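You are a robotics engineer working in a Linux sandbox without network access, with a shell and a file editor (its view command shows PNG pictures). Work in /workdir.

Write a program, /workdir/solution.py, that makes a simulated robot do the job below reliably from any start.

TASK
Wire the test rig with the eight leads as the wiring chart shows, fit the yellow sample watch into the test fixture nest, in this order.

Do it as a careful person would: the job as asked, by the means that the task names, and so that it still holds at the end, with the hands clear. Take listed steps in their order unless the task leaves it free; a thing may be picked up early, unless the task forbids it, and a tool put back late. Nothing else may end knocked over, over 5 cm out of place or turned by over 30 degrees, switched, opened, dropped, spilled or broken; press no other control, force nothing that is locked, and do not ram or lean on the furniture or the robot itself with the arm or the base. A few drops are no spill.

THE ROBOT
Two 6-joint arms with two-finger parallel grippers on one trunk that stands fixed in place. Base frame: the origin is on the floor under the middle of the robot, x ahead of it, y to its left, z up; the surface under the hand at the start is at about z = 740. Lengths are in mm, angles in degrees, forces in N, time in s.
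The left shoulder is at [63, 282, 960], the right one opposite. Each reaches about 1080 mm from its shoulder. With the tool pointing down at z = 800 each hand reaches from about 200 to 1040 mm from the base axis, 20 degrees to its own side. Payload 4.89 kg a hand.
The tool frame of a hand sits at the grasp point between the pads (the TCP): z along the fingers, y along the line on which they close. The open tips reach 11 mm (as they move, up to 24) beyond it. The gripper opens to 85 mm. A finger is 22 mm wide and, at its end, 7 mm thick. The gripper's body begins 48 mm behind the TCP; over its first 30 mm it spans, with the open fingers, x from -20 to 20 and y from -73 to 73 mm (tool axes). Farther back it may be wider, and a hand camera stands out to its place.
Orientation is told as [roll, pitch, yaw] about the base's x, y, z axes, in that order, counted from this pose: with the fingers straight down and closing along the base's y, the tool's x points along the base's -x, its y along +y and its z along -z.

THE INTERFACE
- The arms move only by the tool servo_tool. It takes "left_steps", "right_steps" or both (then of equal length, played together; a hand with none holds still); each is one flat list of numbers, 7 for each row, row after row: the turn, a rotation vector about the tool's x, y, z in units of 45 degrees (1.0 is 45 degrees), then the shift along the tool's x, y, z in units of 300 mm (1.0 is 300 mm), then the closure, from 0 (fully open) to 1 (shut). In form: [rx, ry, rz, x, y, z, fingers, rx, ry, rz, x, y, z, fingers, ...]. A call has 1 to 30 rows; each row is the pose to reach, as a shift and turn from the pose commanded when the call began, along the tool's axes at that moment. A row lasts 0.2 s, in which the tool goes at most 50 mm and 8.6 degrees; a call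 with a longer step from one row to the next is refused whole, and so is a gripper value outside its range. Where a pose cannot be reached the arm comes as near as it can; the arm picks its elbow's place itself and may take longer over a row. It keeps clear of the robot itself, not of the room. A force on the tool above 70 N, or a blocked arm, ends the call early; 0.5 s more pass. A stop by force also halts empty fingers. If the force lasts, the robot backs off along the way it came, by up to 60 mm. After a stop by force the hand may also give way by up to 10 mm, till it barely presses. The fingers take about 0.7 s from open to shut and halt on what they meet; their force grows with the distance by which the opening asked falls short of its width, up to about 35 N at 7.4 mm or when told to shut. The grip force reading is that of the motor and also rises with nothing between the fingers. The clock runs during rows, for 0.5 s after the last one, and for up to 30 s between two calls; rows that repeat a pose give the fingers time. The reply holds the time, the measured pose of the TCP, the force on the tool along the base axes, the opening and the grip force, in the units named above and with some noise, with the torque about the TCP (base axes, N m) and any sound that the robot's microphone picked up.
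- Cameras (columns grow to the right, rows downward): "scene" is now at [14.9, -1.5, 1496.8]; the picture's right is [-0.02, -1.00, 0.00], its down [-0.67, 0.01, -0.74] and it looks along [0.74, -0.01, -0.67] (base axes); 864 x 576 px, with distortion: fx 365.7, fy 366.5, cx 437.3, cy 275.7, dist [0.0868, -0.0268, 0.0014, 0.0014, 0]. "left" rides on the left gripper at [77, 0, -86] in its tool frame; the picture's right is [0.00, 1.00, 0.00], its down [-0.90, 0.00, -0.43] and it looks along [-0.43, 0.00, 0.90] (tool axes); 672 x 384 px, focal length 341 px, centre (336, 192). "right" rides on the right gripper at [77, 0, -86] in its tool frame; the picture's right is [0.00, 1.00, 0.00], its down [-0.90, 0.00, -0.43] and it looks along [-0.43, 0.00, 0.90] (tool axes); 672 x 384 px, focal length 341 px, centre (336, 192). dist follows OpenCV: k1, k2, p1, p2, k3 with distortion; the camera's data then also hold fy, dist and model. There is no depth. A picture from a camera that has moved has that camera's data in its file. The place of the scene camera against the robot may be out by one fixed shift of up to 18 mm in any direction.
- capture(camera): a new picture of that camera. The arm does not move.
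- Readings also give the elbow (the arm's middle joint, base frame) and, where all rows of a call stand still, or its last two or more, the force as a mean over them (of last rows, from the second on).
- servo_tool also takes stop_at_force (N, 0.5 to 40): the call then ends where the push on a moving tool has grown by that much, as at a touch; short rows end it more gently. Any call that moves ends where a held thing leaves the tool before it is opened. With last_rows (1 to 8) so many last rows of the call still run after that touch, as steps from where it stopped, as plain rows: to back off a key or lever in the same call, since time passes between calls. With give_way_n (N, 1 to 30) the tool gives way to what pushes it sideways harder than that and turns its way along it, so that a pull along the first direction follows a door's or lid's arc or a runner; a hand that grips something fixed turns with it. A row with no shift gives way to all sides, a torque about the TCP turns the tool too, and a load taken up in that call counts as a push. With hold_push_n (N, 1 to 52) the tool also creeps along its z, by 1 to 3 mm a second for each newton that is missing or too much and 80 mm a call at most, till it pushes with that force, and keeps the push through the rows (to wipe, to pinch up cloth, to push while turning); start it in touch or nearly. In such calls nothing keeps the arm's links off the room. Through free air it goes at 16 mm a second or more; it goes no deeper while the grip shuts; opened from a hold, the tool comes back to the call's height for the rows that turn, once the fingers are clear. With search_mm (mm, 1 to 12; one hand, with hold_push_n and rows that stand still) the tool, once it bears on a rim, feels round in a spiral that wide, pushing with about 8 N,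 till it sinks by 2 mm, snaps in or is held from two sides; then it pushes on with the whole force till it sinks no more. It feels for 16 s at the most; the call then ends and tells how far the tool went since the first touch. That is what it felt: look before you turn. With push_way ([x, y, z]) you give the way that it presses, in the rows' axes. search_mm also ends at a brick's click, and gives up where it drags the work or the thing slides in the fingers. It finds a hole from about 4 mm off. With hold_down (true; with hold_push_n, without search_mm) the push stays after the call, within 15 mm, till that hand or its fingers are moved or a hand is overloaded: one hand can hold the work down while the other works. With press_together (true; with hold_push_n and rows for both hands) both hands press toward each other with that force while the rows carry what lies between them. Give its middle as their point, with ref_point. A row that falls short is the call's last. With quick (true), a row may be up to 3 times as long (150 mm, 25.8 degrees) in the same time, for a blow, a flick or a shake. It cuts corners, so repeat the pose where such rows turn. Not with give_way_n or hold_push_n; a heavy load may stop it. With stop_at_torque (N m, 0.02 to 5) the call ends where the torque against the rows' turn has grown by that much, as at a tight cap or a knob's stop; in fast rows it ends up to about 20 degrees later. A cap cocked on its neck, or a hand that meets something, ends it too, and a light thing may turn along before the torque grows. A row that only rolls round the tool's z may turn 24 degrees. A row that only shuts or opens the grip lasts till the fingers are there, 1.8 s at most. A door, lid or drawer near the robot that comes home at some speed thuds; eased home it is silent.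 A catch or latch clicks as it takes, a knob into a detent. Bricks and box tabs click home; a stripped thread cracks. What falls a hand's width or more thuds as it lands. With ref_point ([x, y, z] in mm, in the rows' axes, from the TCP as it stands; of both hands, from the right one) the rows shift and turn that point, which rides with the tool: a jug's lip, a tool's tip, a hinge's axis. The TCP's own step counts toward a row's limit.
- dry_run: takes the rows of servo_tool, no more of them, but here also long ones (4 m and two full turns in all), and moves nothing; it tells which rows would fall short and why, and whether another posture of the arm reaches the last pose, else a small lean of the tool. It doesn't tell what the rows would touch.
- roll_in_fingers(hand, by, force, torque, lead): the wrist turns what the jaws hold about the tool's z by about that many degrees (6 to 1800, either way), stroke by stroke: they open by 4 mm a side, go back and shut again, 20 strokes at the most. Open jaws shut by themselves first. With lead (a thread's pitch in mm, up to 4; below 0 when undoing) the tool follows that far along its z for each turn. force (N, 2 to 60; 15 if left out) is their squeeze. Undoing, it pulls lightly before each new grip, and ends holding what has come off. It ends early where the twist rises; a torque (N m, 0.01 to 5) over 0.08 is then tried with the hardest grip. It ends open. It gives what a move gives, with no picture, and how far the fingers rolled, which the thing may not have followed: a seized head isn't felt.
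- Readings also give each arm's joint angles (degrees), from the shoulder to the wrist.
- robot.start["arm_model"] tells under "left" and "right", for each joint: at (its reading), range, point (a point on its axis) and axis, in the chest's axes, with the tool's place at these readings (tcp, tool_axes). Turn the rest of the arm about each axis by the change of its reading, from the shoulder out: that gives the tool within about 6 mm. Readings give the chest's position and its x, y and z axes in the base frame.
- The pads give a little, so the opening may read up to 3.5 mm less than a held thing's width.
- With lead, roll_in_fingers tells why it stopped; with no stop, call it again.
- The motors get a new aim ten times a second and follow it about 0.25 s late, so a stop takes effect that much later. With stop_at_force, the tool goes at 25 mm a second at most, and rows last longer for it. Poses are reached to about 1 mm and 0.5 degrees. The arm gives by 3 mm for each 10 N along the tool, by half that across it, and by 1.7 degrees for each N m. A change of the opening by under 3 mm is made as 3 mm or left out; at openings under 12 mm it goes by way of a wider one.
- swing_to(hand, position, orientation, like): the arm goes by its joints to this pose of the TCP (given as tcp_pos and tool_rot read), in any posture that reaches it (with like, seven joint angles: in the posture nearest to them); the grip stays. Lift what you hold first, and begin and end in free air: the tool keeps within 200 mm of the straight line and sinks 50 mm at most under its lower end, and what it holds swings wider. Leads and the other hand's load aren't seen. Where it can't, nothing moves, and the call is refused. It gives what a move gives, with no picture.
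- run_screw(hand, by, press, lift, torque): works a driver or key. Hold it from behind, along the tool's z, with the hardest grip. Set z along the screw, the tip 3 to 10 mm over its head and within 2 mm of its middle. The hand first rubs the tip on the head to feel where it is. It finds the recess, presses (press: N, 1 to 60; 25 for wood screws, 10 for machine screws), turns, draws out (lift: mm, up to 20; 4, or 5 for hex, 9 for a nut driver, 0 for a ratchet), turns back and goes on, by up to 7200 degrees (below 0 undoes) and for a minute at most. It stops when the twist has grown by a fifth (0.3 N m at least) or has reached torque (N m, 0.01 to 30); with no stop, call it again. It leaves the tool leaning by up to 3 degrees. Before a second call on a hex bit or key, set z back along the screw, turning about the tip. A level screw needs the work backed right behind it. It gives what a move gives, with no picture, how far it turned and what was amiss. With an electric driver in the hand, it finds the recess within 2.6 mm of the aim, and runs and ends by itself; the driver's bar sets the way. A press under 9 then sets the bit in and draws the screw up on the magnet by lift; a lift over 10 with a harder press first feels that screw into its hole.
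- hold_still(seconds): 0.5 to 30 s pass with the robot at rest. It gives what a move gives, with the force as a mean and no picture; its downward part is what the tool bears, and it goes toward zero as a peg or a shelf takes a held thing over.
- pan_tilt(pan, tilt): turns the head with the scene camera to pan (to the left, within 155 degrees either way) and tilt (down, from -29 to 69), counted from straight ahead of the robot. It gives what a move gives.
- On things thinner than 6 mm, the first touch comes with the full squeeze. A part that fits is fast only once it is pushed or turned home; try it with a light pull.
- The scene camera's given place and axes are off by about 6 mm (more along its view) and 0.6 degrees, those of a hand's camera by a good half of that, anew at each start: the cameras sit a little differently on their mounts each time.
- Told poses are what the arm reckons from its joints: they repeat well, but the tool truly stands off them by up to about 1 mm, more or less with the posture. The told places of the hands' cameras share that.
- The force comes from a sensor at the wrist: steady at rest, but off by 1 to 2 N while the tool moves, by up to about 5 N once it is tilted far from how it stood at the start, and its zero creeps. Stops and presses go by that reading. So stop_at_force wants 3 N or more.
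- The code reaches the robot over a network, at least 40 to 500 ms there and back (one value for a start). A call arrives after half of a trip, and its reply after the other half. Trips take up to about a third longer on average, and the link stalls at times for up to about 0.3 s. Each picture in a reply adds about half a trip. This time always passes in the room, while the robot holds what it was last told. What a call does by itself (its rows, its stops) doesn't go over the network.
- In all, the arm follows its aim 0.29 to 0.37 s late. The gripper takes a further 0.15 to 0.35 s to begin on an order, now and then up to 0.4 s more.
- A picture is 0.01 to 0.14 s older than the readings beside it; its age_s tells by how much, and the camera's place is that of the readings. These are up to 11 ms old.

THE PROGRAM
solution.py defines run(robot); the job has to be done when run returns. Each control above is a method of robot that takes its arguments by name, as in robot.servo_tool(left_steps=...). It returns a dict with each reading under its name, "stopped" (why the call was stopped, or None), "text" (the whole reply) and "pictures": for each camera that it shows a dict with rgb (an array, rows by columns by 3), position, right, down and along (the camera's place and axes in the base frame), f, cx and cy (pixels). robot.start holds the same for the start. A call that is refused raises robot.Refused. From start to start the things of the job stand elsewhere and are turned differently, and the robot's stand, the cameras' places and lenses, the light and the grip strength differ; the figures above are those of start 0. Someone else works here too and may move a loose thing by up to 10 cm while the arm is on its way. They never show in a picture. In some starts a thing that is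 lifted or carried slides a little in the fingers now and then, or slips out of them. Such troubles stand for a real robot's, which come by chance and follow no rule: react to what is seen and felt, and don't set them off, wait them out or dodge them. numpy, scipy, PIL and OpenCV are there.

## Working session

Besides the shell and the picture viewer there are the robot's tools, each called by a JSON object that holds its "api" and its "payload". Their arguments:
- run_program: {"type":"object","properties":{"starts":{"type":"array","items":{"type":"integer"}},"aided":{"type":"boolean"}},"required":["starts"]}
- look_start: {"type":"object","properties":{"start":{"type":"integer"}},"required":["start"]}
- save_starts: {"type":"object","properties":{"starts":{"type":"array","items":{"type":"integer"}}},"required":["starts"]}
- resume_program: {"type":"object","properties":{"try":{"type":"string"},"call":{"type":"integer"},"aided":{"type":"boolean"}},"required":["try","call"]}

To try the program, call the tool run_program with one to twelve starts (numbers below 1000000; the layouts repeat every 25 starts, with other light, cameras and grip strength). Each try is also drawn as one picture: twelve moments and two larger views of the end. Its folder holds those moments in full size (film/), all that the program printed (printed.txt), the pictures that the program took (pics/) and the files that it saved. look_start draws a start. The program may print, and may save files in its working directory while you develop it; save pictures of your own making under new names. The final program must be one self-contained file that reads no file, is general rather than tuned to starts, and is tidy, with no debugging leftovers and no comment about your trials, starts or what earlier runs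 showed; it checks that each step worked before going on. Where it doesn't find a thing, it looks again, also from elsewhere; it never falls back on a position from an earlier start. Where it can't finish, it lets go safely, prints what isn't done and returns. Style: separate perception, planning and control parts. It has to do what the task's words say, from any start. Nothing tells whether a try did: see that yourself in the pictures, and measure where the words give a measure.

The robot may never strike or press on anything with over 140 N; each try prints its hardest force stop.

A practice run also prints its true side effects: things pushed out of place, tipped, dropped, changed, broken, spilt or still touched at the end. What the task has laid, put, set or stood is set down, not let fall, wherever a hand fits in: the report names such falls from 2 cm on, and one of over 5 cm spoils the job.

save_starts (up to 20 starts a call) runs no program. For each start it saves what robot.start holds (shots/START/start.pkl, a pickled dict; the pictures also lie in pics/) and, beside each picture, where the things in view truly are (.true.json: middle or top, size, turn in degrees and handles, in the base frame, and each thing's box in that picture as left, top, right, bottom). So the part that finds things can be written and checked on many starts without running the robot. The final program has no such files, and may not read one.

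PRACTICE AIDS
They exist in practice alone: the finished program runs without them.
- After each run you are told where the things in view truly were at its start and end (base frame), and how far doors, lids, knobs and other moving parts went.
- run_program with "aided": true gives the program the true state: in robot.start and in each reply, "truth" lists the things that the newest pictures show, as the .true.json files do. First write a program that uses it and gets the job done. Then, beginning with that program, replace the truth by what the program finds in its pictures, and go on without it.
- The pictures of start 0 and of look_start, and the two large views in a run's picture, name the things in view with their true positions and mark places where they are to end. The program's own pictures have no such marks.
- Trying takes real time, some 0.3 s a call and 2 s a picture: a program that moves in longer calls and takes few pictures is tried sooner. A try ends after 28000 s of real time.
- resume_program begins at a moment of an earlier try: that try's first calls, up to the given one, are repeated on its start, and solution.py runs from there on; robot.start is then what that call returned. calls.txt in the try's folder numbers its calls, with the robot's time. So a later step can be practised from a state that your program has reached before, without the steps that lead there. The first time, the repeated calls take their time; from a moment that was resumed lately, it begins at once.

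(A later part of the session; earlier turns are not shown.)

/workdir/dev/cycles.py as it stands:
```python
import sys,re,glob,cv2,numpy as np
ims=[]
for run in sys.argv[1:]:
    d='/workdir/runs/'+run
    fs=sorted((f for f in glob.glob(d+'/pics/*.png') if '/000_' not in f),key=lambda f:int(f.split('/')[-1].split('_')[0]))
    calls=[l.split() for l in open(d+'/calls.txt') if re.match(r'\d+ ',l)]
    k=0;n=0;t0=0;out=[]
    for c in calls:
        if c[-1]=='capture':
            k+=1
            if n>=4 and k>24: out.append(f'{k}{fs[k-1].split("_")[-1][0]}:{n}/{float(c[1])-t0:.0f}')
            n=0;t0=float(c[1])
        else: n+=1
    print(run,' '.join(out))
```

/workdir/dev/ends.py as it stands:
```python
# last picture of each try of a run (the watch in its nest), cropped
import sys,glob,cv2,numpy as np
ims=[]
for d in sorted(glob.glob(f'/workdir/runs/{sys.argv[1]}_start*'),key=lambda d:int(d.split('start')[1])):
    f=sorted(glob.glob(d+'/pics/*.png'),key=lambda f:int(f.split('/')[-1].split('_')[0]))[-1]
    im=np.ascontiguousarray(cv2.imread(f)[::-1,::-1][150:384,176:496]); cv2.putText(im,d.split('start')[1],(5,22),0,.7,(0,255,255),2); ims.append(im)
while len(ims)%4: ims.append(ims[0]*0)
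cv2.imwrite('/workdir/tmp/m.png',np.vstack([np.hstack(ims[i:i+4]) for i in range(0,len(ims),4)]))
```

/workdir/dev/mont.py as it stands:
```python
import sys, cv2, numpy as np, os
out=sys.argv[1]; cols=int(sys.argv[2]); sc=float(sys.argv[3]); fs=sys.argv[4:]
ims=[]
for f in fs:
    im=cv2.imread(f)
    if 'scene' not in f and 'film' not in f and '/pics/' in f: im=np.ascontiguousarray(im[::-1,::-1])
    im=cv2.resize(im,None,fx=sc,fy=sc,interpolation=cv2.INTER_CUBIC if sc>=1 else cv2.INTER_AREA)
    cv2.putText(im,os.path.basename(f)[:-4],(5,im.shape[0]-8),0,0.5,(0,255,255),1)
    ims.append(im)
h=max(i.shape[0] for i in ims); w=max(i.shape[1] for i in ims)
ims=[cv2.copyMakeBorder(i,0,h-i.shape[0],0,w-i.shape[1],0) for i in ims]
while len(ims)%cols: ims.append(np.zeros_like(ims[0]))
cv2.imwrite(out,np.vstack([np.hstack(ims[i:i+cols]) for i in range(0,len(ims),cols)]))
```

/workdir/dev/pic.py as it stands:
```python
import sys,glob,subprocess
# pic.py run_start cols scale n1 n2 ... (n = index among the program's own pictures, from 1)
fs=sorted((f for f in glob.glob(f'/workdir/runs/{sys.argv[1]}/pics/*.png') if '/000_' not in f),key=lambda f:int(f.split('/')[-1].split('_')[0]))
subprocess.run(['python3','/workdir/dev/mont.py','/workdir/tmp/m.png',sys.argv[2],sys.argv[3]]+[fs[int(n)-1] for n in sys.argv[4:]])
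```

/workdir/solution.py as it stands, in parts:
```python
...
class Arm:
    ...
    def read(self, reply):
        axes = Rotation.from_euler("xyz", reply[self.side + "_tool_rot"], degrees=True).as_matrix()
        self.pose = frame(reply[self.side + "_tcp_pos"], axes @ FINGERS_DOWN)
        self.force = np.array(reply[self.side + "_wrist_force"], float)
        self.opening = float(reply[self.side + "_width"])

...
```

{"api": "run_program", "payload": {"starts": [10001,10019,10002,10004,10005,10007,10010,10012,10015,10017,10021,10023]}}

```text
start 10001: the program ran to its end; ended at 1820 s after 688 calls; force stops 0; side effects: none; picture: runs/060_start10001/film.png
truly, at the start (base frame, mm): red lead middle [769.0, 302.0, 743.0]; red plug middle [677.0, 341.0, 747.0], turned -115.0 degrees; red plug middle [658.0, 301.0, 747.0], turned -115.0 degrees; black lead middle [844.0, 143.0, 743.0]; black plug middle [745.0, 169.0, 747.0], turned -79.0 degrees; black plug middle [753.0, 126.0, 747.0], turned -79.0 degrees; yellow lead middle [858.0, 403.0, 743.0]; yellow plug middle [786.0, 368.0, 747.0], turned -89.0 degrees; yellow plug middle [787.0, 324.0, 747.0], turned -89.0 degrees; orange lead middle [833.0, 243.0, 744.0]; orange plug middle [728.0, 265.0, 747.0], turned -72.0 degrees; orange plug middle [741.0, 223.0, 747.0], turned -72.0 degrees; blue lead middle [826.0, -151.0, 743.0]; blue plug middle [716.0, -128.0, 747.0], turned -83.0 degrees; blue plug middle [721.0, -172.0, 747.0], turned -83.0 degrees; white lead middle [844.0, 2.0, 744.0]
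truly, at the end (base frame, mm): red lead middle [788.0, 385.0, 754.0]; red plug middle [886.0, 321.0, 770.0], turned 89.0 degrees; red plug middle [886.0, 472.0, 770.0], turned 90.0 degrees; black lead middle [809.0, 302.0, 753.0]; black plug middle [886.0, 169.0, 770.0], turned 89.0 degrees; black plug middle [886.0, 430.0, 770.0], turned 90.0 degrees; yellow lead middle [811.0, 254.0, 753.0]; yellow plug middle [886.0, 127.0, 770.0], turned 89.0 degrees; yellow plug middle [886.0, 388.0, 770.0], turned 90.0 degrees; orange lead middle [791.0, 271.0, 755.0]; orange plug middle [886.0, 211.0, 770.0], turned 90.0 degrees; orange plug middle [886.0, 279.0, 770.0], turned 90.0 degrees; blue lead middle [793.0, -6.0, 753.0]; blue plug middle [888.0, -109.0, 770.0], turned 90.0 degrees; blue plug middle [888.0, 85.0, 770.0], turned 90.0 degrees; white lead middle [795.0, -65.0, 752.0]
All eight leads are wired and the watch is in its nest.

start 10019: the program ran to its end; ended at 1608 s after 640 calls; force stops 0; side effects: none; picture: runs/060_start10019/film.png
truly, at the start (base frame, mm): red lead middle [790.0, 216.0, 743.0]; red plug middle [682.0, 229.0, 747.0], turned -85.0 degrees; red plug middle [686.0, 185.0, 747.0], turned -85.0 degrees; black lead middle [858.0, 48.0, 777.0]; black plug middle [760.0, 65.0, 747.0], turned -82.0 degrees; black plug middle [766.0, 22.0, 747.0], turned -82.0 degrees; yellow lead middle [764.0, 332.0, 743.0]; yellow plug middle [656.0, 313.0, 747.0], turned -69.0 degrees; yellow plug middle [672.0, 272.0, 747.0], turned -69.0 degrees; orange lead middle [777.0, 63.0, 743.0]; orange plug middle [678.0, 110.0, 747.0], turned -104.0 degrees; orange plug middle [668.0, 67.0, 747.0], turned -104.0 degrees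; blue lead middle [789.0, -258.0, 743.0]; blue plug middle [686.0, -216.0, 747.0], turned -101.0 degrees; blue plug middle [678.0, -260.0, 747.0], turned -101.0 degrees; white lead middle [837.0, -70.0, 748.0]
truly, at the end (base frame, mm): red lead middle [786.0, 294.0, 755.0]; red plug middle [886.0, 221.0, 770.0], turned 90.0 degrees; red plug middle [886.0, 372.0, 770.0], turned 90.0 degrees; black lead middle [809.0, 202.0, 752.0]; black plug middle [886.0, 69.0, 770.0], turned 90.0 degrees; black plug middle [886.0, 330.0, 770.0], turned 90.0 degrees; yellow lead middle [807.0, 158.0, 758.0]; yellow plug middle [886.0, 27.0, 770.0], turned 90.0 degrees; yellow plug middle [886.0, 288.0, 770.0], turned 91.0 degrees; orange lead middle [782.0, 149.0, 753.0]; orange plug middle [886.0, 111.0, 770.0], turned 90.0 degrees; orange plug middle [886.0, 179.0, 770.0], turned 90.0 degrees; blue lead middle [792.0, -111.0, 753.0]; blue plug middle [888.0, -209.0, 770.0], turned 90.0 degrees; blue plug middle [888.0, -15.0, 770.0], turned 90.0 degrees; white lead middle [820.0, -152.0, 755.0]
All eight leads are wired and the watch is in its nest.

start 10002: the program ran to its end; ended at 1722 s after 692 calls; force stops 0; side effects: none; picture: runs/060_start10002/film.png
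truly, at the start (base frame, mm): red lead middle [851.0, 226.0, 743.0]; red plug middle [766.0, 263.0, 747.0], turned -68.0 degrees; red plug middle [782.0, 223.0, 747.0], turned -68.0 degrees; black lead middle [775.0, 58.0, 743.0]; black plug middle [663.0, 50.0, 747.0], turned -53.0 degrees; black plug middle [690.0, 15.0, 747.0], turned -53.0 degrees; yellow lead middle [792.0, 327.0, 743.0]; yellow plug middle [698.0, 382.0, 747.0], turned -109.0 degrees; yellow plug middle [684.0, 341.0, 747.0], turned -109.0 degrees; orange lead middle [853.0, 125.0, 743.0]; orange plug middle [766.0, 121.0, 747.0], turned -69.0 degrees; orange plug middle [781.0, 80.0, 747.0], turned -69.0 degrees; blue lead middle [839.0, -253.0, 743.0]; blue plug middle [731.0, -246.0, 747.0], turned -73.0 degrees; blue plug middle [744.0, -288.0, 747.0], turned -73.0 degrees; white lead middle [859.0, -64.0, 743.0]
truly, at the end (base frame, mm): red lead middle [809.0, 315.0, 753.0]; red plug middle [886.0, 221.0, 770.0], turned 90.0 degrees; red plug middle [886.0, 372.0, 770.0], turned 91.0 degrees; black lead middle [809.0, 204.0, 756.0]; black plug middle [886.0, 69.0, 770.0], turned 90.0 degrees; black plug middle [886.0, 330.0, 770.0], turned 90.0 degrees; yellow lead middle [808.0, 157.0, 754.0]; yellow plug middle [886.0, 27.0, 770.0], turned 89.0 degrees; yellow plug middle [886.0, 288.0, 770.0], turned 90.0 degrees; orange lead middle [801.0, 147.0, 752.0]; orange plug middle [886.0, 111.0, 770.0], turned 90.0 degrees; orange plug middle [886.0, 179.0, 770.0], turned 90.0 degrees; blue lead middle [793.0, -105.0, 752.0]; blue plug middle [888.0, -209.0, 770.0], turned 90.0 degrees; blue plug middle [888.0, -15.0, 770.0], turned 90.0 degrees; white lead middle [801.0, -156.0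, 750.0]
All eight leads are wired and the watch is in its nest.

start 10004: the program ran to its end; ended at 1920 s after 694 calls; force stops 0; side effects: none; picture: runs/060_start10004/film.png
truly, at the start (base frame, mm): red lead middle [851.0, 233.0, 743.0]; red plug middle [758.0, 261.0, 747.0], turned -88.0 degrees; red plug middle [759.0, 217.0, 747.0], turned -88.0 degrees; black lead middle [805.0, 91.0, 743.0]; black plug middle [702.0, 58.0, 747.0], turned -61.0 degrees; black plug middle [723.0, 19.0, 747.0], turned -61.0 degrees; yellow lead middle [840.0, 330.0, 743.0]; yellow plug middle [753.0, 347.0, 747.0], turned -106.0 degrees; yellow plug middle [741.0, 304.0, 747.0], turned -106.0 degrees; orange lead middle [849.0, 157.0, 746.0]; orange plug middle [757.0, 185.0, 747.0], turned -94.0 degrees; orange plug middle [754.0, 141.0, 747.0], turned -94.0 degrees; blue lead middle [870.0, -277.0, 776.0]; blue plug middle [788.0, -236.0, 747.0], turned -103.0 degrees; blue plug middle [777.0, -279.0, 747.0], turned -103.0 degrees; white lead middle [814.0, -57.0, 743.0]
truly, at the end (base frame, mm): red lead middle [793.0, 300.0, 753.0]; red plug middle [886.0, 221.0, 770.0], turned 90.0 degrees; red plug middle [886.0, 372.0, 770.0], turned 90.0 degrees; black lead middle [807.0, 200.0, 755.0]; black plug middle [886.0, 69.0, 770.0], turned 89.0 degrees; black plug middle [886.0, 330.0, 770.0], turned 90.0 degrees; yellow lead middle [815.0, 152.0, 754.0]; yellow plug middle [886.0, 27.0, 770.0], turned 90.0 degrees; yellow plug middle [886.0, 288.0, 770.0], turned 90.0 degrees; orange lead middle [791.0, 146.0, 755.0]; orange plug middle [886.0, 111.0, 770.0], turned 90.0 degrees; orange plug middle [886.0, 179.0, 770.0], turned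 90.0 degrees; blue lead middle [796.0, -112.0, 751.0]; blue plug middle [888.0, -209.0, 770.0], turned 90.0 degrees; blue plug middle [888.0, -15.0, 770.0], turned 90.0 degrees; white lead middle [791.0, -153.0, 758.0]
All eight leads are wired and the watch is in its nest.

start 10005: the program ran to its end; ended at 1920 s after 692 calls; force stops 0; side effects: none; picture: runs/060_start10005/film.png
truly, at the start (base frame, mm): red lead middle [845.0, 215.0, 743.0]; red plug middle [777.0, 221.0, 747.0], turned -122.0 degrees; red plug middle [754.0, 183.0, 747.0], turned -122.0 degrees; black lead middle [860.0, 33.0, 748.0]; black plug middle [801.0, 42.0, 747.0], turned -115.0 degrees; black plug middle [782.0, 2.0, 747.0], turned -115.0 degrees; yellow lead middle [778.0, 343.0, 743.0]; yellow plug middle [674.0, 373.0, 747.0], turned -94.0 degrees; yellow plug middle [670.0, 329.0, 747.0], turned -94.0 degrees; orange lead middle [816.0, 136.0, 743.0]; orange plug middle [707.0, 138.0, 747.0], turned -80.0 degrees; orange plug middle [715.0, 95.0, 747.0], turned -80.0 degrees; blue lead middle [837.0, -263.0, 743.0]; blue plug middle [736.0, -243.0, 747.0], turned -96.0 degrees; blue plug middle [731.0, -287.0, 747.0], turned -96.0 degrees; white lead middle [858.0, -66.0, 746.0]
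truly, at the end (base frame, mm): red lead middle [805.0, 271.0, 755.0]; red plug middle [886.0, 221.0, 770.0], turned 90.0 degrees; red plug middle [886.0, 372.0, 770.0], turned 90.0 degrees; black lead middle [816.0, 204.0, 759.0]; black plug middle [886.0, 69.0, 770.0], turned 90.0 degrees; black plug middle [886.0, 330.0, 770.0], turned 90.0 degrees; yellow lead middle [808.0, 157.0, 756.0]; yellow plug middle [886.0, 27.0, 770.0], turned 90.0 degrees; yellow plug middle [886.0, 288.0, 770.0], turned 90.0 degrees; orange lead middle [781.0, 145.0, 754.0]; orange plug middle [886.0, 111.0, 770.0], turned 90.0 degrees; orange plug middle [886.0, 179.0, 770.0], turned 90.0 degrees; blue lead middle [793.0, -113.0, 752.0]; blue plug middle [888.0, -209.0, 770.0], turned 90.0 degrees; blue plug middle [888.0, -15.0, 770.0], turned 90.0 degrees; white lead middle [802.0, -147.0, 751.0]
All eight leads are wired and the watch is in its nest.

start 10007: the program ran to its end; ended at 1828 s after 682 calls; force stops 0; side effects: none; picture: runs/060_start10007/film.png
truly, at the start (base frame, mm): red lead middle [844.0, 171.0, 743.0]; red plug middle [748.0, 189.0, 747.0], turned -94.0 degrees; red plug middle [744.0, 145.0, 747.0], turned -94.0 degrees; black lead middle [840.0, 7.0, 744.0]; black plug middle [737.0, 10.0, 747.0], turned -80.0 degrees; black plug middle [745.0, -33.0, 747.0], turned -80.0 degrees; yellow lead middle [791.0, 325.0, 743.0]; yellow plug middle [682.0, 306.0, 747.0], turned -63.0 degrees; yellow plug middle [702.0, 267.0, 747.0], turned -63.0 degrees; orange lead middle [759.0, 16.0, 743.0]; orange plug middle [651.0, 28.0, 747.0], turned -85.0 degrees; orange plug middle [655.0, -16.0, 747.0], turned -85.0 degrees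; blue lead middle [870.0, -314.0, 743.0]; blue plug middle [806.0, -359.0, 747.0], turned -81.0 degrees; blue plug middle [813.0, -403.0, 747.0], turned -81.0 degrees; white lead middle [820.0, -157.0, 743.0]
truly, at the end (base frame, mm): red lead middle [790.0, 240.0, 752.0]; red plug middle [886.0, 171.0, 770.0], turned 90.0 degrees; red plug middle [886.0, 322.0, 770.0], turned 90.0 degrees; black lead middle [808.0, 151.0, 753.0]; black plug middle [886.0, 19.0, 770.0], turned 90.0 degrees; black plug middle [886.0, 280.0, 770.0], turned 90.0 degrees; yellow lead middle [808.0, 108.0, 755.0]; yellow plug middle [886.0, -23.0, 770.0], turned 90.0 degrees; yellow plug middle [886.0, 238.0, 770.0], turned 90.0 degrees; orange lead middle [782.0, 93.0, 754.0]; orange plug middle [886.0, 61.0, 770.0], turned 90.0 degrees; orange plug middle [886.0, 129.0, 770.0], turned 90.0 degrees; blue lead middle [796.0, -176.0, 756.0]; blue plug middle [888.0, -259.0, 770.0], turned 90.0 degrees; blue plug middle [888.0, -65.0, 770.0], turned 90.0 degrees; white lead middle [792.0, -205.0, 752.0]
All eight leads are wired and the watch is in its nest.

start 10010: the program ran to its end; ended at 1808 s after 701 calls; force stops 0; side effects: none; picture: runs/060_start10010/film.png
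truly, at the start (base frame, mm): red lead middle [852.0, 185.0, 743.0]; red plug middle [764.0, 224.0, 747.0], turned -98.0 degrees; red plug middle [757.0, 180.0, 747.0], turned -98.0 degrees; black lead middle [801.0, -34.0, 744.0]; black plug middle [699.0, -13.0, 747.0], turned -90.0 degrees; black plug middle [690.0, -54.0, 747.0], turned -91.0 degrees; yellow lead middle [786.0, 305.0, 743.0]; yellow plug middle [686.0, 349.0, 747.0], turned -72.0 degrees; yellow plug middle [700.0, 307.0, 747.0], turned -72.0 degrees; orange lead middle [793.0, 11.0, 744.0]; orange plug middle [726.0, 99.0, 747.0], turned -131.0 degrees; orange plug middle [701.0, 65.0, 747.0], turned -128.0 degrees; blue lead middle [854.0, -316.0, 743.0]; blue plug middle [767.0, -299.0, 747.0], turned -101.0 degrees; blue plug middle [758.0, -342.0, 747.0], turned -101.0 degrees; white lead middle [859.0, -117.0, 747.0]
truly, at the end (base frame, mm): red lead middle [793.0, 244.0, 751.0]; red plug middle [886.0, 171.0, 770.0], turned 90.0 degrees; red plug middle [886.0, 322.0, 770.0], turned 90.0 degrees; black lead middle [807.0, 149.0, 763.0]; black plug middle [886.0, 280.0, 770.0], turned -90.0 degrees; black plug middle [886.0, 19.0, 770.0], turned -90.0 degrees; yellow lead middle [813.0, 113.0, 758.0]; yellow plug middle [886.0, -23.0, 770.0], turned 90.0 degrees; yellow plug middle [886.0, 238.0, 770.0], turned 91.0 degrees; orange lead middle [783.0, 88.0, 752.0]; orange plug middle [886.0, 61.0, 770.0], turned 90.0 degrees; orange plug middle [886.0, 129.0, 770.0], turned 90.0 degrees; blue lead middle [798.0, -168.0, 751.0]; blue plug middle [888.0, -259.0, 770.0], turned 90.0 degrees; blue plug middle [888.0, -65.0, 770.0], turned 90.0 degrees; white lead middle [800.0, -201.0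, 751.0]
All eight leads are wired and the watch is in its nest.

start 10012: the program ran to its end; ended at 1642 s after 684 calls; force stops 0; side effects: none; picture: runs/060_start10012/film.png
truly, at the start (base frame, mm): red lead middle [858.0, 248.0, 776.0]; red plug middle [765.0, 274.0, 747.0], turned -88.0 degrees; red plug middle [770.0, 239.0, 747.0], turned -89.0 degrees; black lead middle [783.0, 88.0, 743.0]; black plug middle [674.0, 96.0, 747.0], turned -83.0 degrees; black plug middle [680.0, 53.0, 747.0], turned -83.0 degrees; yellow lead middle [784.0, 317.0, 743.0]; yellow plug middle [689.0, 371.0, 747.0], turned -108.0 degrees; yellow plug middle [675.0, 329.0, 747.0], turned -108.0 degrees; orange lead middle [842.0, 177.0, 743.0]; orange plug middle [740.0, 169.0, 747.0], turned -71.0 degrees; orange plug middle [755.0, 127.0, 747.0], turned -71.0 degrees; blue lead middle [853.0, -199.0, 743.0]; blue plug middle [761.0, -169.0, 747.0], turned -65.0 degrees; blue plug middle [780.0, -209.0, 747.0], turned -65.0 degrees; white lead middle [770.0, -52.0, 743.0]
truly, at the end (base frame, mm): red lead middle [789.0, 350.0, 752.0]; red plug middle [886.0, 271.0, 770.0], turned 90.0 degrees; red plug middle [886.0, 422.0, 770.0], turned 90.0 degrees; black lead middle [807.0, 250.0, 758.0]; black plug middle [886.0, 119.0, 770.0], turned 90.0 degrees; black plug middle [886.0, 380.0, 770.0], turned 91.0 degrees; yellow lead middle [808.0, 208.0, 754.0]; yellow plug middle [886.0, 77.0, 770.0], turned 89.0 degrees; yellow plug middle [886.0, 338.0, 770.0], turned 90.0 degrees; orange lead middle [788.0, 197.0, 753.0]; orange plug middle [886.0, 161.0, 770.0], turned 90.0 degrees; orange plug middle [886.0, 229.0, 770.0], turned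 90.0 degrees; blue lead middle [800.0, -48.0, 753.0]; blue plug middle [888.0, -159.0, 770.0], turned 90.0 degrees; blue plug middle [888.0, 35.0, 770.0], turned 90.0 degrees; white lead middle [792.0, -103.0, 755.0]
All eight leads are wired and the watch is in its nest.

start 10015: the program ran to its end; ended at 1526 s after 636 calls; force stops 0; side effects: none; picture: runs/060_start10015/film.png
truly, at the start (base frame, mm): red lead middle [841.0, 234.0, 743.0]; red plug middle [750.0, 279.0, 747.0], turned -72.0 degrees; red plug middle [764.0, 237.0, 747.0], turned -72.0 degrees; black lead middle [852.0, -20.0, 744.0]; black plug middle [768.0, 23.0, 747.0], turned -104.0 degrees; black plug middle [757.0, -19.0, 747.0], turned -104.0 degrees; yellow lead middle [872.0, 445.0, 743.0]; yellow plug middle [764.0, 437.0, 747.0], turned -74.0 degrees; yellow plug middle [775.0, 395.0, 747.0], turned -74.0 degrees; orange lead middle [791.0, 159.0, 743.0]; orange plug middle [685.0, 180.0, 747.0], turned -90.0 degrees; orange plug middle [685.0, 136.0, 747.0], turned -90.0 degrees; blue lead middle [836.0, -304.0, 744.0]; blue plug middle [742.0, -252.0, 747.0], turned -108.0 degrees; blue plug middle [728.0, -294.0, 747.0], turned -108.0 degrees; white lead middle [785.0, -16.0, 743.0]
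truly, at the end (base frame, mm): red lead middle [804.0, 320.0, 753.0]; red plug middle [886.0, 221.0, 770.0], turned 90.0 degrees; red plug middle [886.0, 372.0, 770.0], turned 90.0 degrees; black lead middle [810.0, 199.0, 757.0]; black plug middle [886.0, 69.0, 770.0], turned 90.0 degrees; black plug middle [886.0, 330.0, 770.0], turned 91.0 degrees; yellow lead middle [808.0, 157.0, 759.0]; yellow plug middle [886.0, 27.0, 770.0], turned 90.0 degrees; yellow plug middle [886.0, 288.0, 770.0], turned 89.0 degrees; orange lead middle [783.0, 136.0, 752.0]; orange plug middle [886.0, 111.0, 770.0], turned 90.0 degrees; orange plug middle [886.0, 179.0, 770.0], turned 90.0 degrees; blue lead middle [793.0, -112.0, 751.0]; blue plug middle [888.0, -209.0, 770.0], turned 90.0 degrees; blue plug middle [888.0, -15.0, 770.0], turned 90.0 degrees; white lead middle [792.0, -152.0, 755.0]
All eight leads are wired and the watch is in its nest.

start 10017: the program ran to its end; ended at 1821 s after 654 calls; force stops 0; side effects: none; picture: runs/060_start10017/film.png
truly, at the start (base frame, mm): red lead middle [854.0, 156.0, 743.0]; red plug middle [778.0, 133.0, 747.0], turned -96.0 degrees; red plug middle [773.0, 89.0, 747.0], turned -96.0 degrees; black lead middle [843.0, 40.0, 743.0]; black plug middle [741.0, 38.0, 747.0], turned -56.0 degrees; black plug middle [766.0, 2.0, 747.0], turned -56.0 degrees; yellow lead middle [856.0, 315.0, 743.0]; yellow plug middle [766.0, 312.0, 747.0], turned -76.0 degrees; yellow plug middle [777.0, 269.0, 747.0], turned -76.0 degrees; orange lead middle [763.0, 68.0, 749.0]; orange plug middle [664.0, 106.0, 747.0], turned -103.0 degrees; orange plug middle [654.0, 64.0, 747.0], turned -103.0 degrees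; blue lead middle [783.0, -235.0, 745.0]; blue plug middle [670.0, -253.0, 747.0], turned -71.0 degrees; blue plug middle [691.0, -293.0, 747.0], turned -71.0 degrees; white lead middle [827.0, -73.0, 743.0]
truly, at the end (base frame, mm): red lead middle [793.0, 274.0, 755.0]; red plug middle [886.0, 221.0, 770.0], turned 90.0 degrees; red plug middle [886.0, 372.0, 770.0], turned 90.0 degrees; black lead middle [810.0, 204.0, 752.0]; black plug middle [886.0, 69.0, 770.0], turned 89.0 degrees; black plug middle [886.0, 330.0, 770.0], turned 90.0 degrees; yellow lead middle [813.0, 158.0, 753.0]; yellow plug middle [886.0, 27.0, 770.0], turned 89.0 degrees; yellow plug middle [886.0, 288.0, 770.0], turned 90.0 degrees; orange lead middle [782.0, 148.0, 755.0]; orange plug middle [886.0, 111.0, 770.0], turned 90.0 degrees; orange plug middle [885.0, 179.0, 770.0], turned 90.0 degrees; blue lead middle [792.0, -111.0, 755.0]; blue plug middle [888.0, -209.0, 770.0], turned 90.0 degrees; blue plug middle [888.0, -15.0, 770.0], turned 90.0 degrees; white lead middle [792.0, -161.0, 754.0]
All eight leads are wired and the watch is in its nest.

start 10021: the program ran to its end; ended at 2210 s after 872 calls; force stops 0; side effects: none; picture: runs/060_start10021/film.png
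truly, at the start (base frame, mm): red lead middle [788.0, 210.0, 743.0]; red plug middle [706.0, 281.0, 747.0], turned -116.0 degrees; red plug middle [684.0, 242.0, 747.0], turned -117.0 degrees; black lead middle [885.0, 144.0, 777.0]; black plug middle [804.0, 121.0, 747.0], turned -78.0 degrees; black plug middle [816.0, 77.0, 747.0], turned -76.0 degrees; yellow lead middle [832.0, 385.0, 743.0]; yellow plug middle [729.0, 421.0, 747.0], turned -88.0 degrees; yellow plug middle [731.0, 377.0, 747.0], turned -88.0 degrees; orange lead middle [825.0, 181.0, 744.0]; orange plug middle [718.0, 186.0, 747.0], turned -82.0 degrees; orange plug middle [722.0, 140.0, 747.0], turned -81.0 degrees; blue lead middle [784.0, -241.0, 743.0]; blue plug middle [687.0, -190.0, 747.0], turned -110.0 degrees; blue plug middle [672.0, -231.0, 747.0], turned -110.0 degrees; white lead middle [808.0, 60.0, 743.0]
truly, at the end (base frame, mm): red lead middle [787.0, 349.0, 753.0]; red plug middle [886.0, 271.0, 770.0], turned 90.0 degrees; red plug middle [886.0, 422.0, 770.0], turned 90.0 degrees; black lead middle [809.0, 247.0, 753.0]; black plug middle [886.0, 119.0, 770.0], turned 89.0 degrees; black plug middle [886.0, 380.0, 770.0], turned 90.0 degrees; yellow lead middle [807.0, 208.0, 759.0]; yellow plug middle [885.0, 77.0, 770.0], turned 89.0 degrees; yellow plug middle [886.0, 338.0, 770.0], turned 90.0 degrees; orange lead middle [782.0, 188.0, 753.0]; orange plug middle [886.0, 161.0, 770.0], turned 90.0 degrees; orange plug middle [886.0, 229.0, 770.0], turned 90.0 degrees; blue lead middle [792.0, -62.0, 753.0]; blue plug middle [888.0, -159.0, 770.0], turned 90.0 degrees; blue plug middle [888.0, 35.0, 770.0], turned 90.0 degrees; white lead middle [791.0, -105.0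, 755.0]
All eight leads are wired and the watch is in its nest.

start 10023: the program ran to its end; ended at 1934 s after 726 calls; force stops 0; side effects: none; picture: runs/060_start10023/film.png
truly, at the start (base frame, mm): red lead middle [863.0, 227.0, 743.0]; red plug middle [794.0, 237.0, 747.0], turned -111.0 degrees; red plug middle [778.0, 196.0, 747.0], turned -111.0 degrees; black lead middle [819.0, 44.0, 743.0]; black plug middle [715.0, 74.0, 747.0], turned -95.0 degrees; black plug middle [711.0, 30.0, 747.0], turned -95.0 degrees; yellow lead middle [772.0, 359.0, 743.0]; yellow plug middle [662.0, 363.0, 747.0], turned -77.0 degrees; yellow plug middle [672.0, 320.0, 747.0], turned -77.0 degrees; orange lead middle [768.0, 165.0, 743.0]; orange plug middle [662.0, 200.0, 747.0], turned -79.0 degrees; orange plug middle [670.0, 157.0, 747.0], turned -79.0 degrees; blue lead middle [870.0, -307.0, 784.0]; blue plug middle [785.0, -266.0, 747.0], turned -100.0 degrees; blue plug middle [778.0, -310.0, 747.0], turned -100.0 degrees; white lead middle [781.0, -30.0, 743.0]
truly, at the end (base frame, mm): red lead middle [798.0, 280.0, 754.0]; red plug middle [886.0, 221.0, 770.0], turned 90.0 degrees; red plug middle [886.0, 372.0, 770.0], turned 91.0 degrees; black lead middle [807.0, 201.0, 757.0]; black plug middle [886.0, 69.0, 770.0], turned 90.0 degrees; black plug middle [886.0, 330.0, 770.0], turned 90.0 degrees; yellow lead middle [807.0, 159.0, 759.0]; yellow plug middle [886.0, 27.0, 770.0], turned 90.0 degrees; yellow plug middle [886.0, 288.0, 770.0], turned 90.0 degrees; orange lead middle [786.0, 166.0, 753.0]; orange plug middle [886.0, 111.0, 770.0], turned 90.0 degrees; orange plug middle [886.0, 179.0, 770.0], turned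 90.0 degrees; blue lead middle [794.0, -107.0, 752.0]; blue plug middle [888.0, -209.0, 770.0], turned 90.0 degrees; blue plug middle [888.0, -15.0, 770.0], turned 91.0 degrees; white lead middle [792.0, -155.0, 752.0]
All eight leads are wired and the watch is in its nest.
```

```bash
cd /workdir && cmp solution.py tmp/final_v6.py && cmp solution.py runs/060_start10023/solution.py && echo "same as tried" && python3 dev/verify.py 060 && python3 dev/ends.py 060 && python3 - <<'EOF'
import glob,re
for d in sorted(glob.glob('/workdir/runs/060_start*')):
    calls=[l.split() for l in open(d+'/calls.txt') if re.match(r'\d+ ',l)]
    gaps=[];n=0;t0=0
    for c in calls:
        if c[-1]=='capture': gaps.append((n,float(c[1])-t0)); n=0; t0=float(c[1])
        else: n+=1
    out=[];i=24
    while i<len(gaps):
        n,t=gaps[i]
        if n>=4:
            j=i
            while j+1<len(gaps) and gaps[j+1][0]>=4: j+=1
            seq=gaps[i:j+1]
            out.append('.' if len(seq)==2 and seq[1][0]<16 else f'[p{i+1} '+','.join(f'{a}/{b:.0f}s' for a,b in seq)+']'); i=j
        i+=1
    print(d.split('/')[-1],''.join(out))
EOF
python3 dev/cycles.py 060_start10021 060_start10023
```

```text
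same as tried
10001 182 pics; watch off nest [-0.1  0.1  0.5] heading 0 tilt 0
10002 182 pics; watch off nest [-0.4 -0.5  0.6] heading 0 tilt 0
10004 183 pics; watch off nest [ 1.6  0.5 -0.4] heading 1 tilt 0
10005 182 pics; watch off nest [-0.3 -0.4  0.1] heading 0 tilt 0
10007 182 pics; watch off nest [-0.3 -0.1 -0.1] heading 0 tilt 0
10010 188 pics; watch off nest [-0.4 -0.1  0.8] heading 0 tilt 0
10012 183 pics; watch off nest [ 0.6 -0.3 -0.4] heading 0 tilt 0
10015 168 pics; watch off nest [0.3 0.3 0.1] heading 0 tilt 0
10017 175 pics; watch off nest [0.7 0.3 0.1] heading 0 tilt 0
10019 168 pics; watch off nest [ 0.2 -0.1 -0.1] heading 1 tilt 0
10021 225 pics; watch off nest [ 0.6  0.1 -0.3] heading 0 tilt 0
10023 189 pics; watch off nest [ 0.6  0.5 -0.2] heading 0 tilt 0
060_start10001 [p27 15/75s]........[p98 12/69s]........[p179 6/13s,5/19s,9/16s]
060_start10002 ......[p75 14/73s]....[p114 13/69s]......[p179 6/12s,5/14s,8/21s]
060_start10004 ........[p91 15/74s].........[p180 4/10s,5/13s,10/27s]
060_start10005 ......[p75 15/79s]..[p98 20/107s]........[p179 6/15s,5/19s,8/23s]
060_start10007 ........[p91 14/71s][p98 16/79s]........[p179 4/9s,5/18s,8/22s]
060_start10010 ......[p75 15/70s]........[p152 12/69s]..[p185 4/11s,5/16s,10/24s]
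060_start10012 .......[p83 12/65s]..........[p180 4/9s,5/16s,7/13s]
060_start10015 ................[p165 4/10s,5/11s,9/22s]
060_start10017 ......[p75 15/74s]..........[p172 4/10s,5/14s,8/24s]
060_start10019 ................[p165 4/11s,5/15s,9/23s]
060_start10021 [p27 15/74s][p34 13/67s]....[p85 12/42s,14/21s,20/36s]...[p118 14/73s][p125 13/75s]..........[p222 4/11s,5/13s,7/13s]
060_start10023 ....[p59 14/74s]....[p98 15/74s]..[p121 14/77s]......[p186 6/12s,5/17s,9/23s]
060_start10021 27l:15/74 34r:13/67 41r:11/57 42r:11/21 49r:8/22 50r:10/20 57r:10/57 58r:10/19 77r:12/68 78r:8/18 85r:12/42 86r:14/21 87r:20/36 94r:9/22 95r:11/21 102r:12/59 103r:10/20 110r:10/25 111r:10/20 118l:14/73 125r:13/75 132l:12/62 133l:10/20 140l:8/19 141l:8/18 148l:10/55 149l:8/17 156l:8/23 157l:8/17 164l:10/59 165l:9/18 172l:10/27 173l:8/17 180r:12/57 181r:10/20 188r:8/23 189r:11/20 196l:12/61 197l:8/17 204l:8/20 205l:10/20 222l:4/11 223l:5/13 224l:7/13
060_start10023 27l:11/60 28l:10/21 35l:10/26 36l:10/21 43l:11/57 44l:10/21 51l:8/25 52l:9/20 59r:14/74 66l:13/62 67l:10/21 74l:8/21 75l:8/18 82l:10/58 83l:8/19 90l:8/22 91l:10/21 98r:15/74 105r:12/60 106r:11/22 113r:8/24 114r:9/20 121r:14/77 128r:11/61 129r:11/22 136r:8/24 137r:11/22 144r:11/61 145r:10/21 152r:9/26 153r:10/21 160r:12/62 161r:8/18 168r:8/23 169r:10/21 186l:6/12 187l:5/17 188r:9/23
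```

View /workdir/tmp/strips.png

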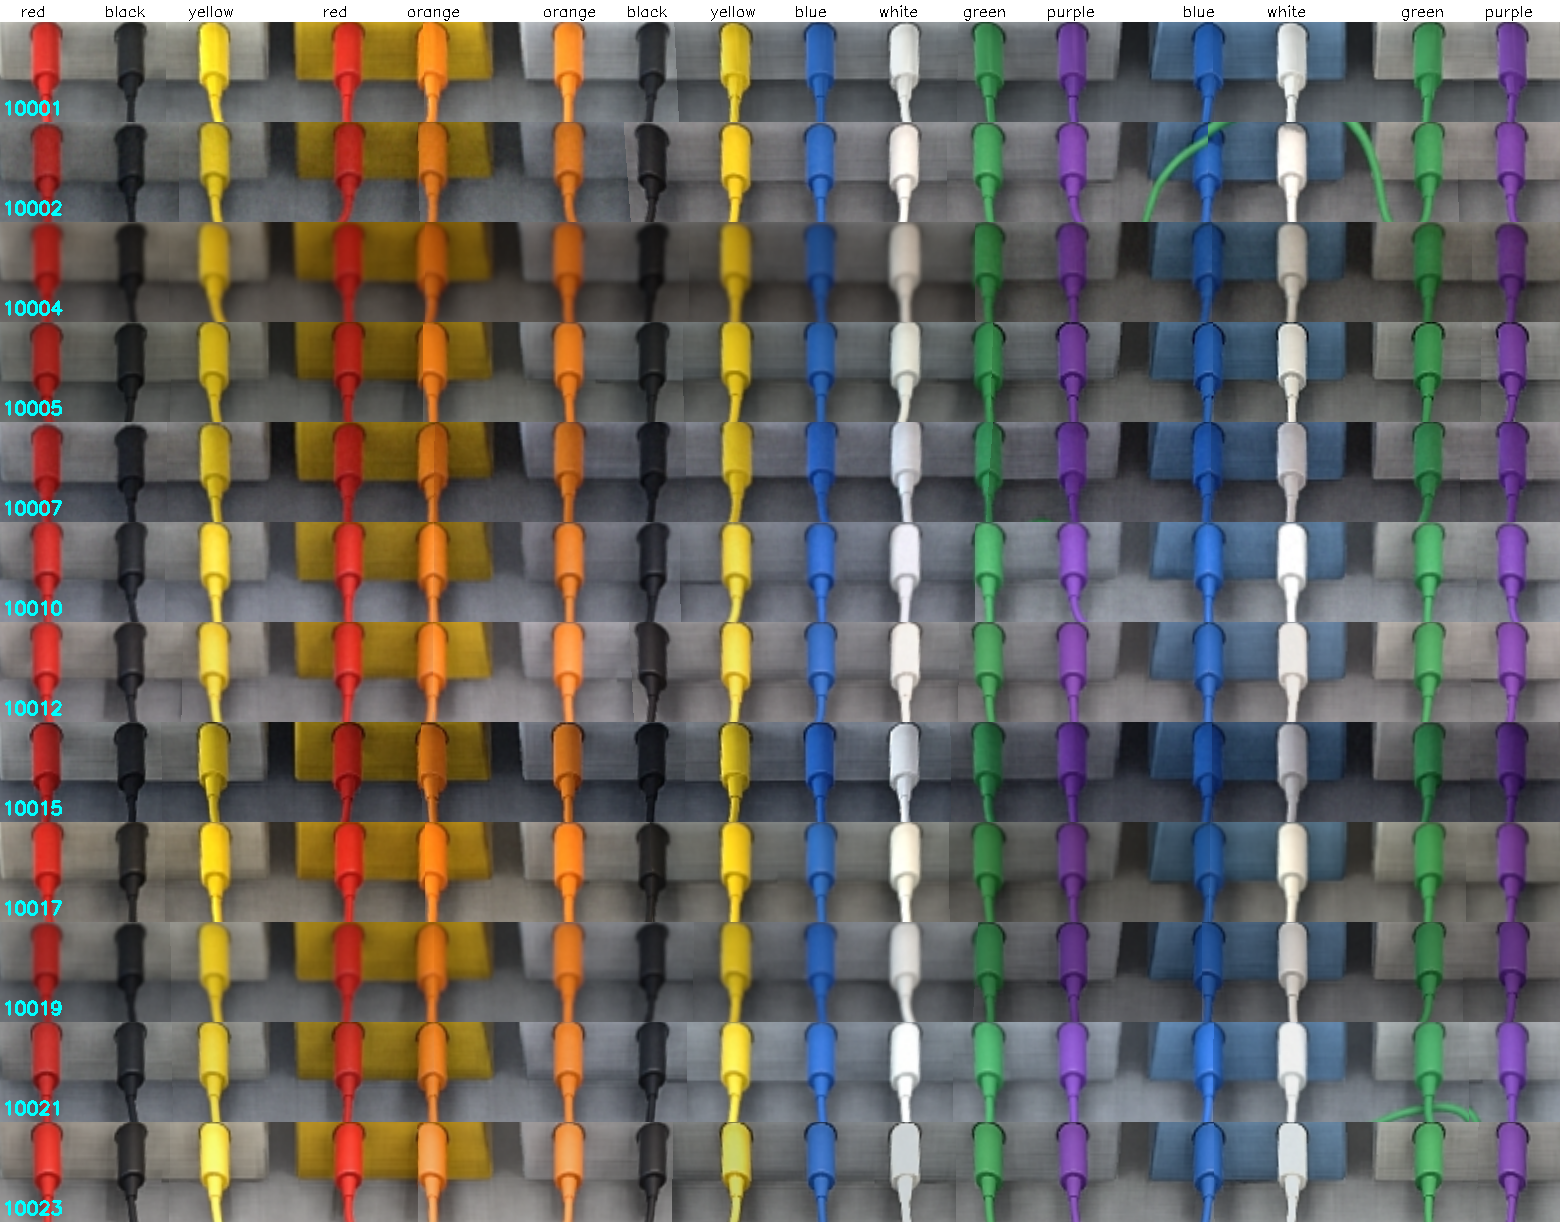

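View /workdir/tmp/m.png

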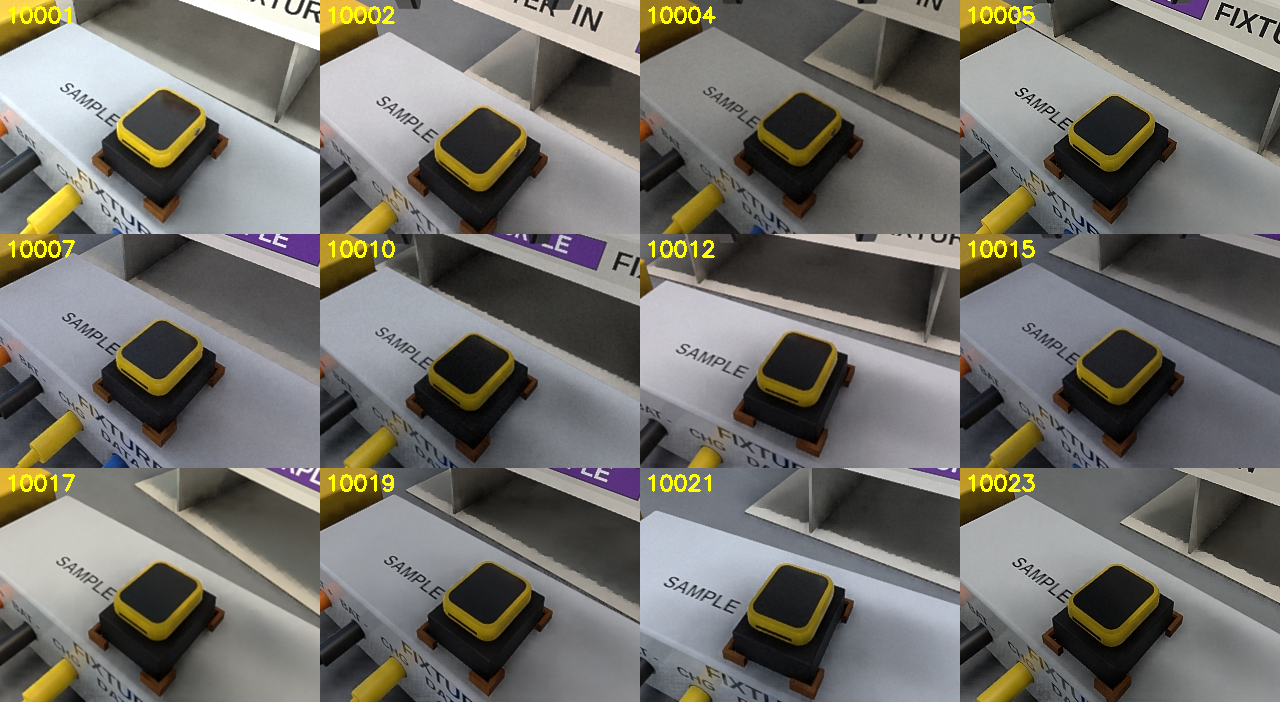

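```bash
cd /workdir && python3 dev/pic.py 060_start10021 3 0.6 60 77 84 85 86 89 && python3 -c "import ast;ast.parse(open('solution.py').read())" && cmp solution.py tmp/final_v6.py && echo ok
```

```text
ok
```

View /workdir/tmp/m.png

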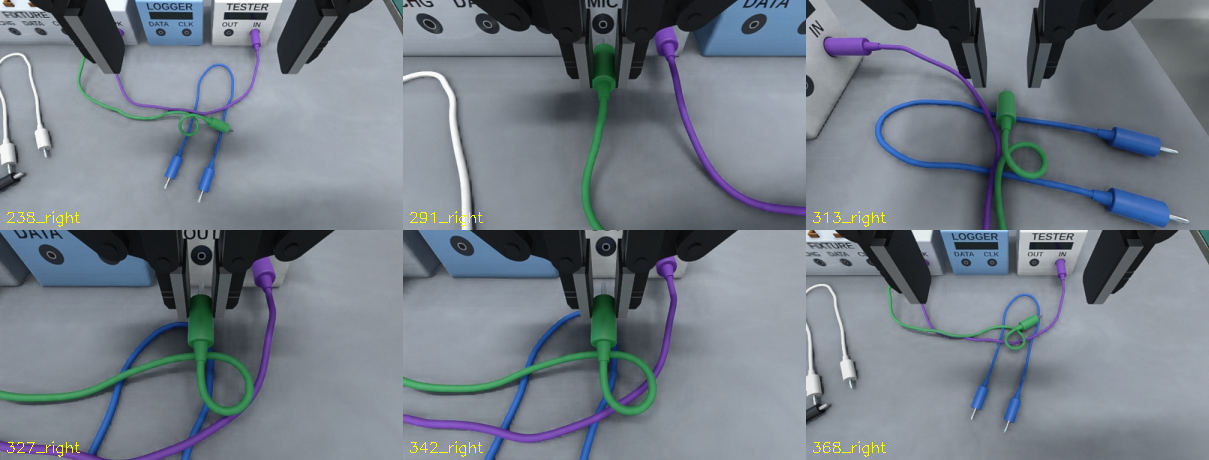

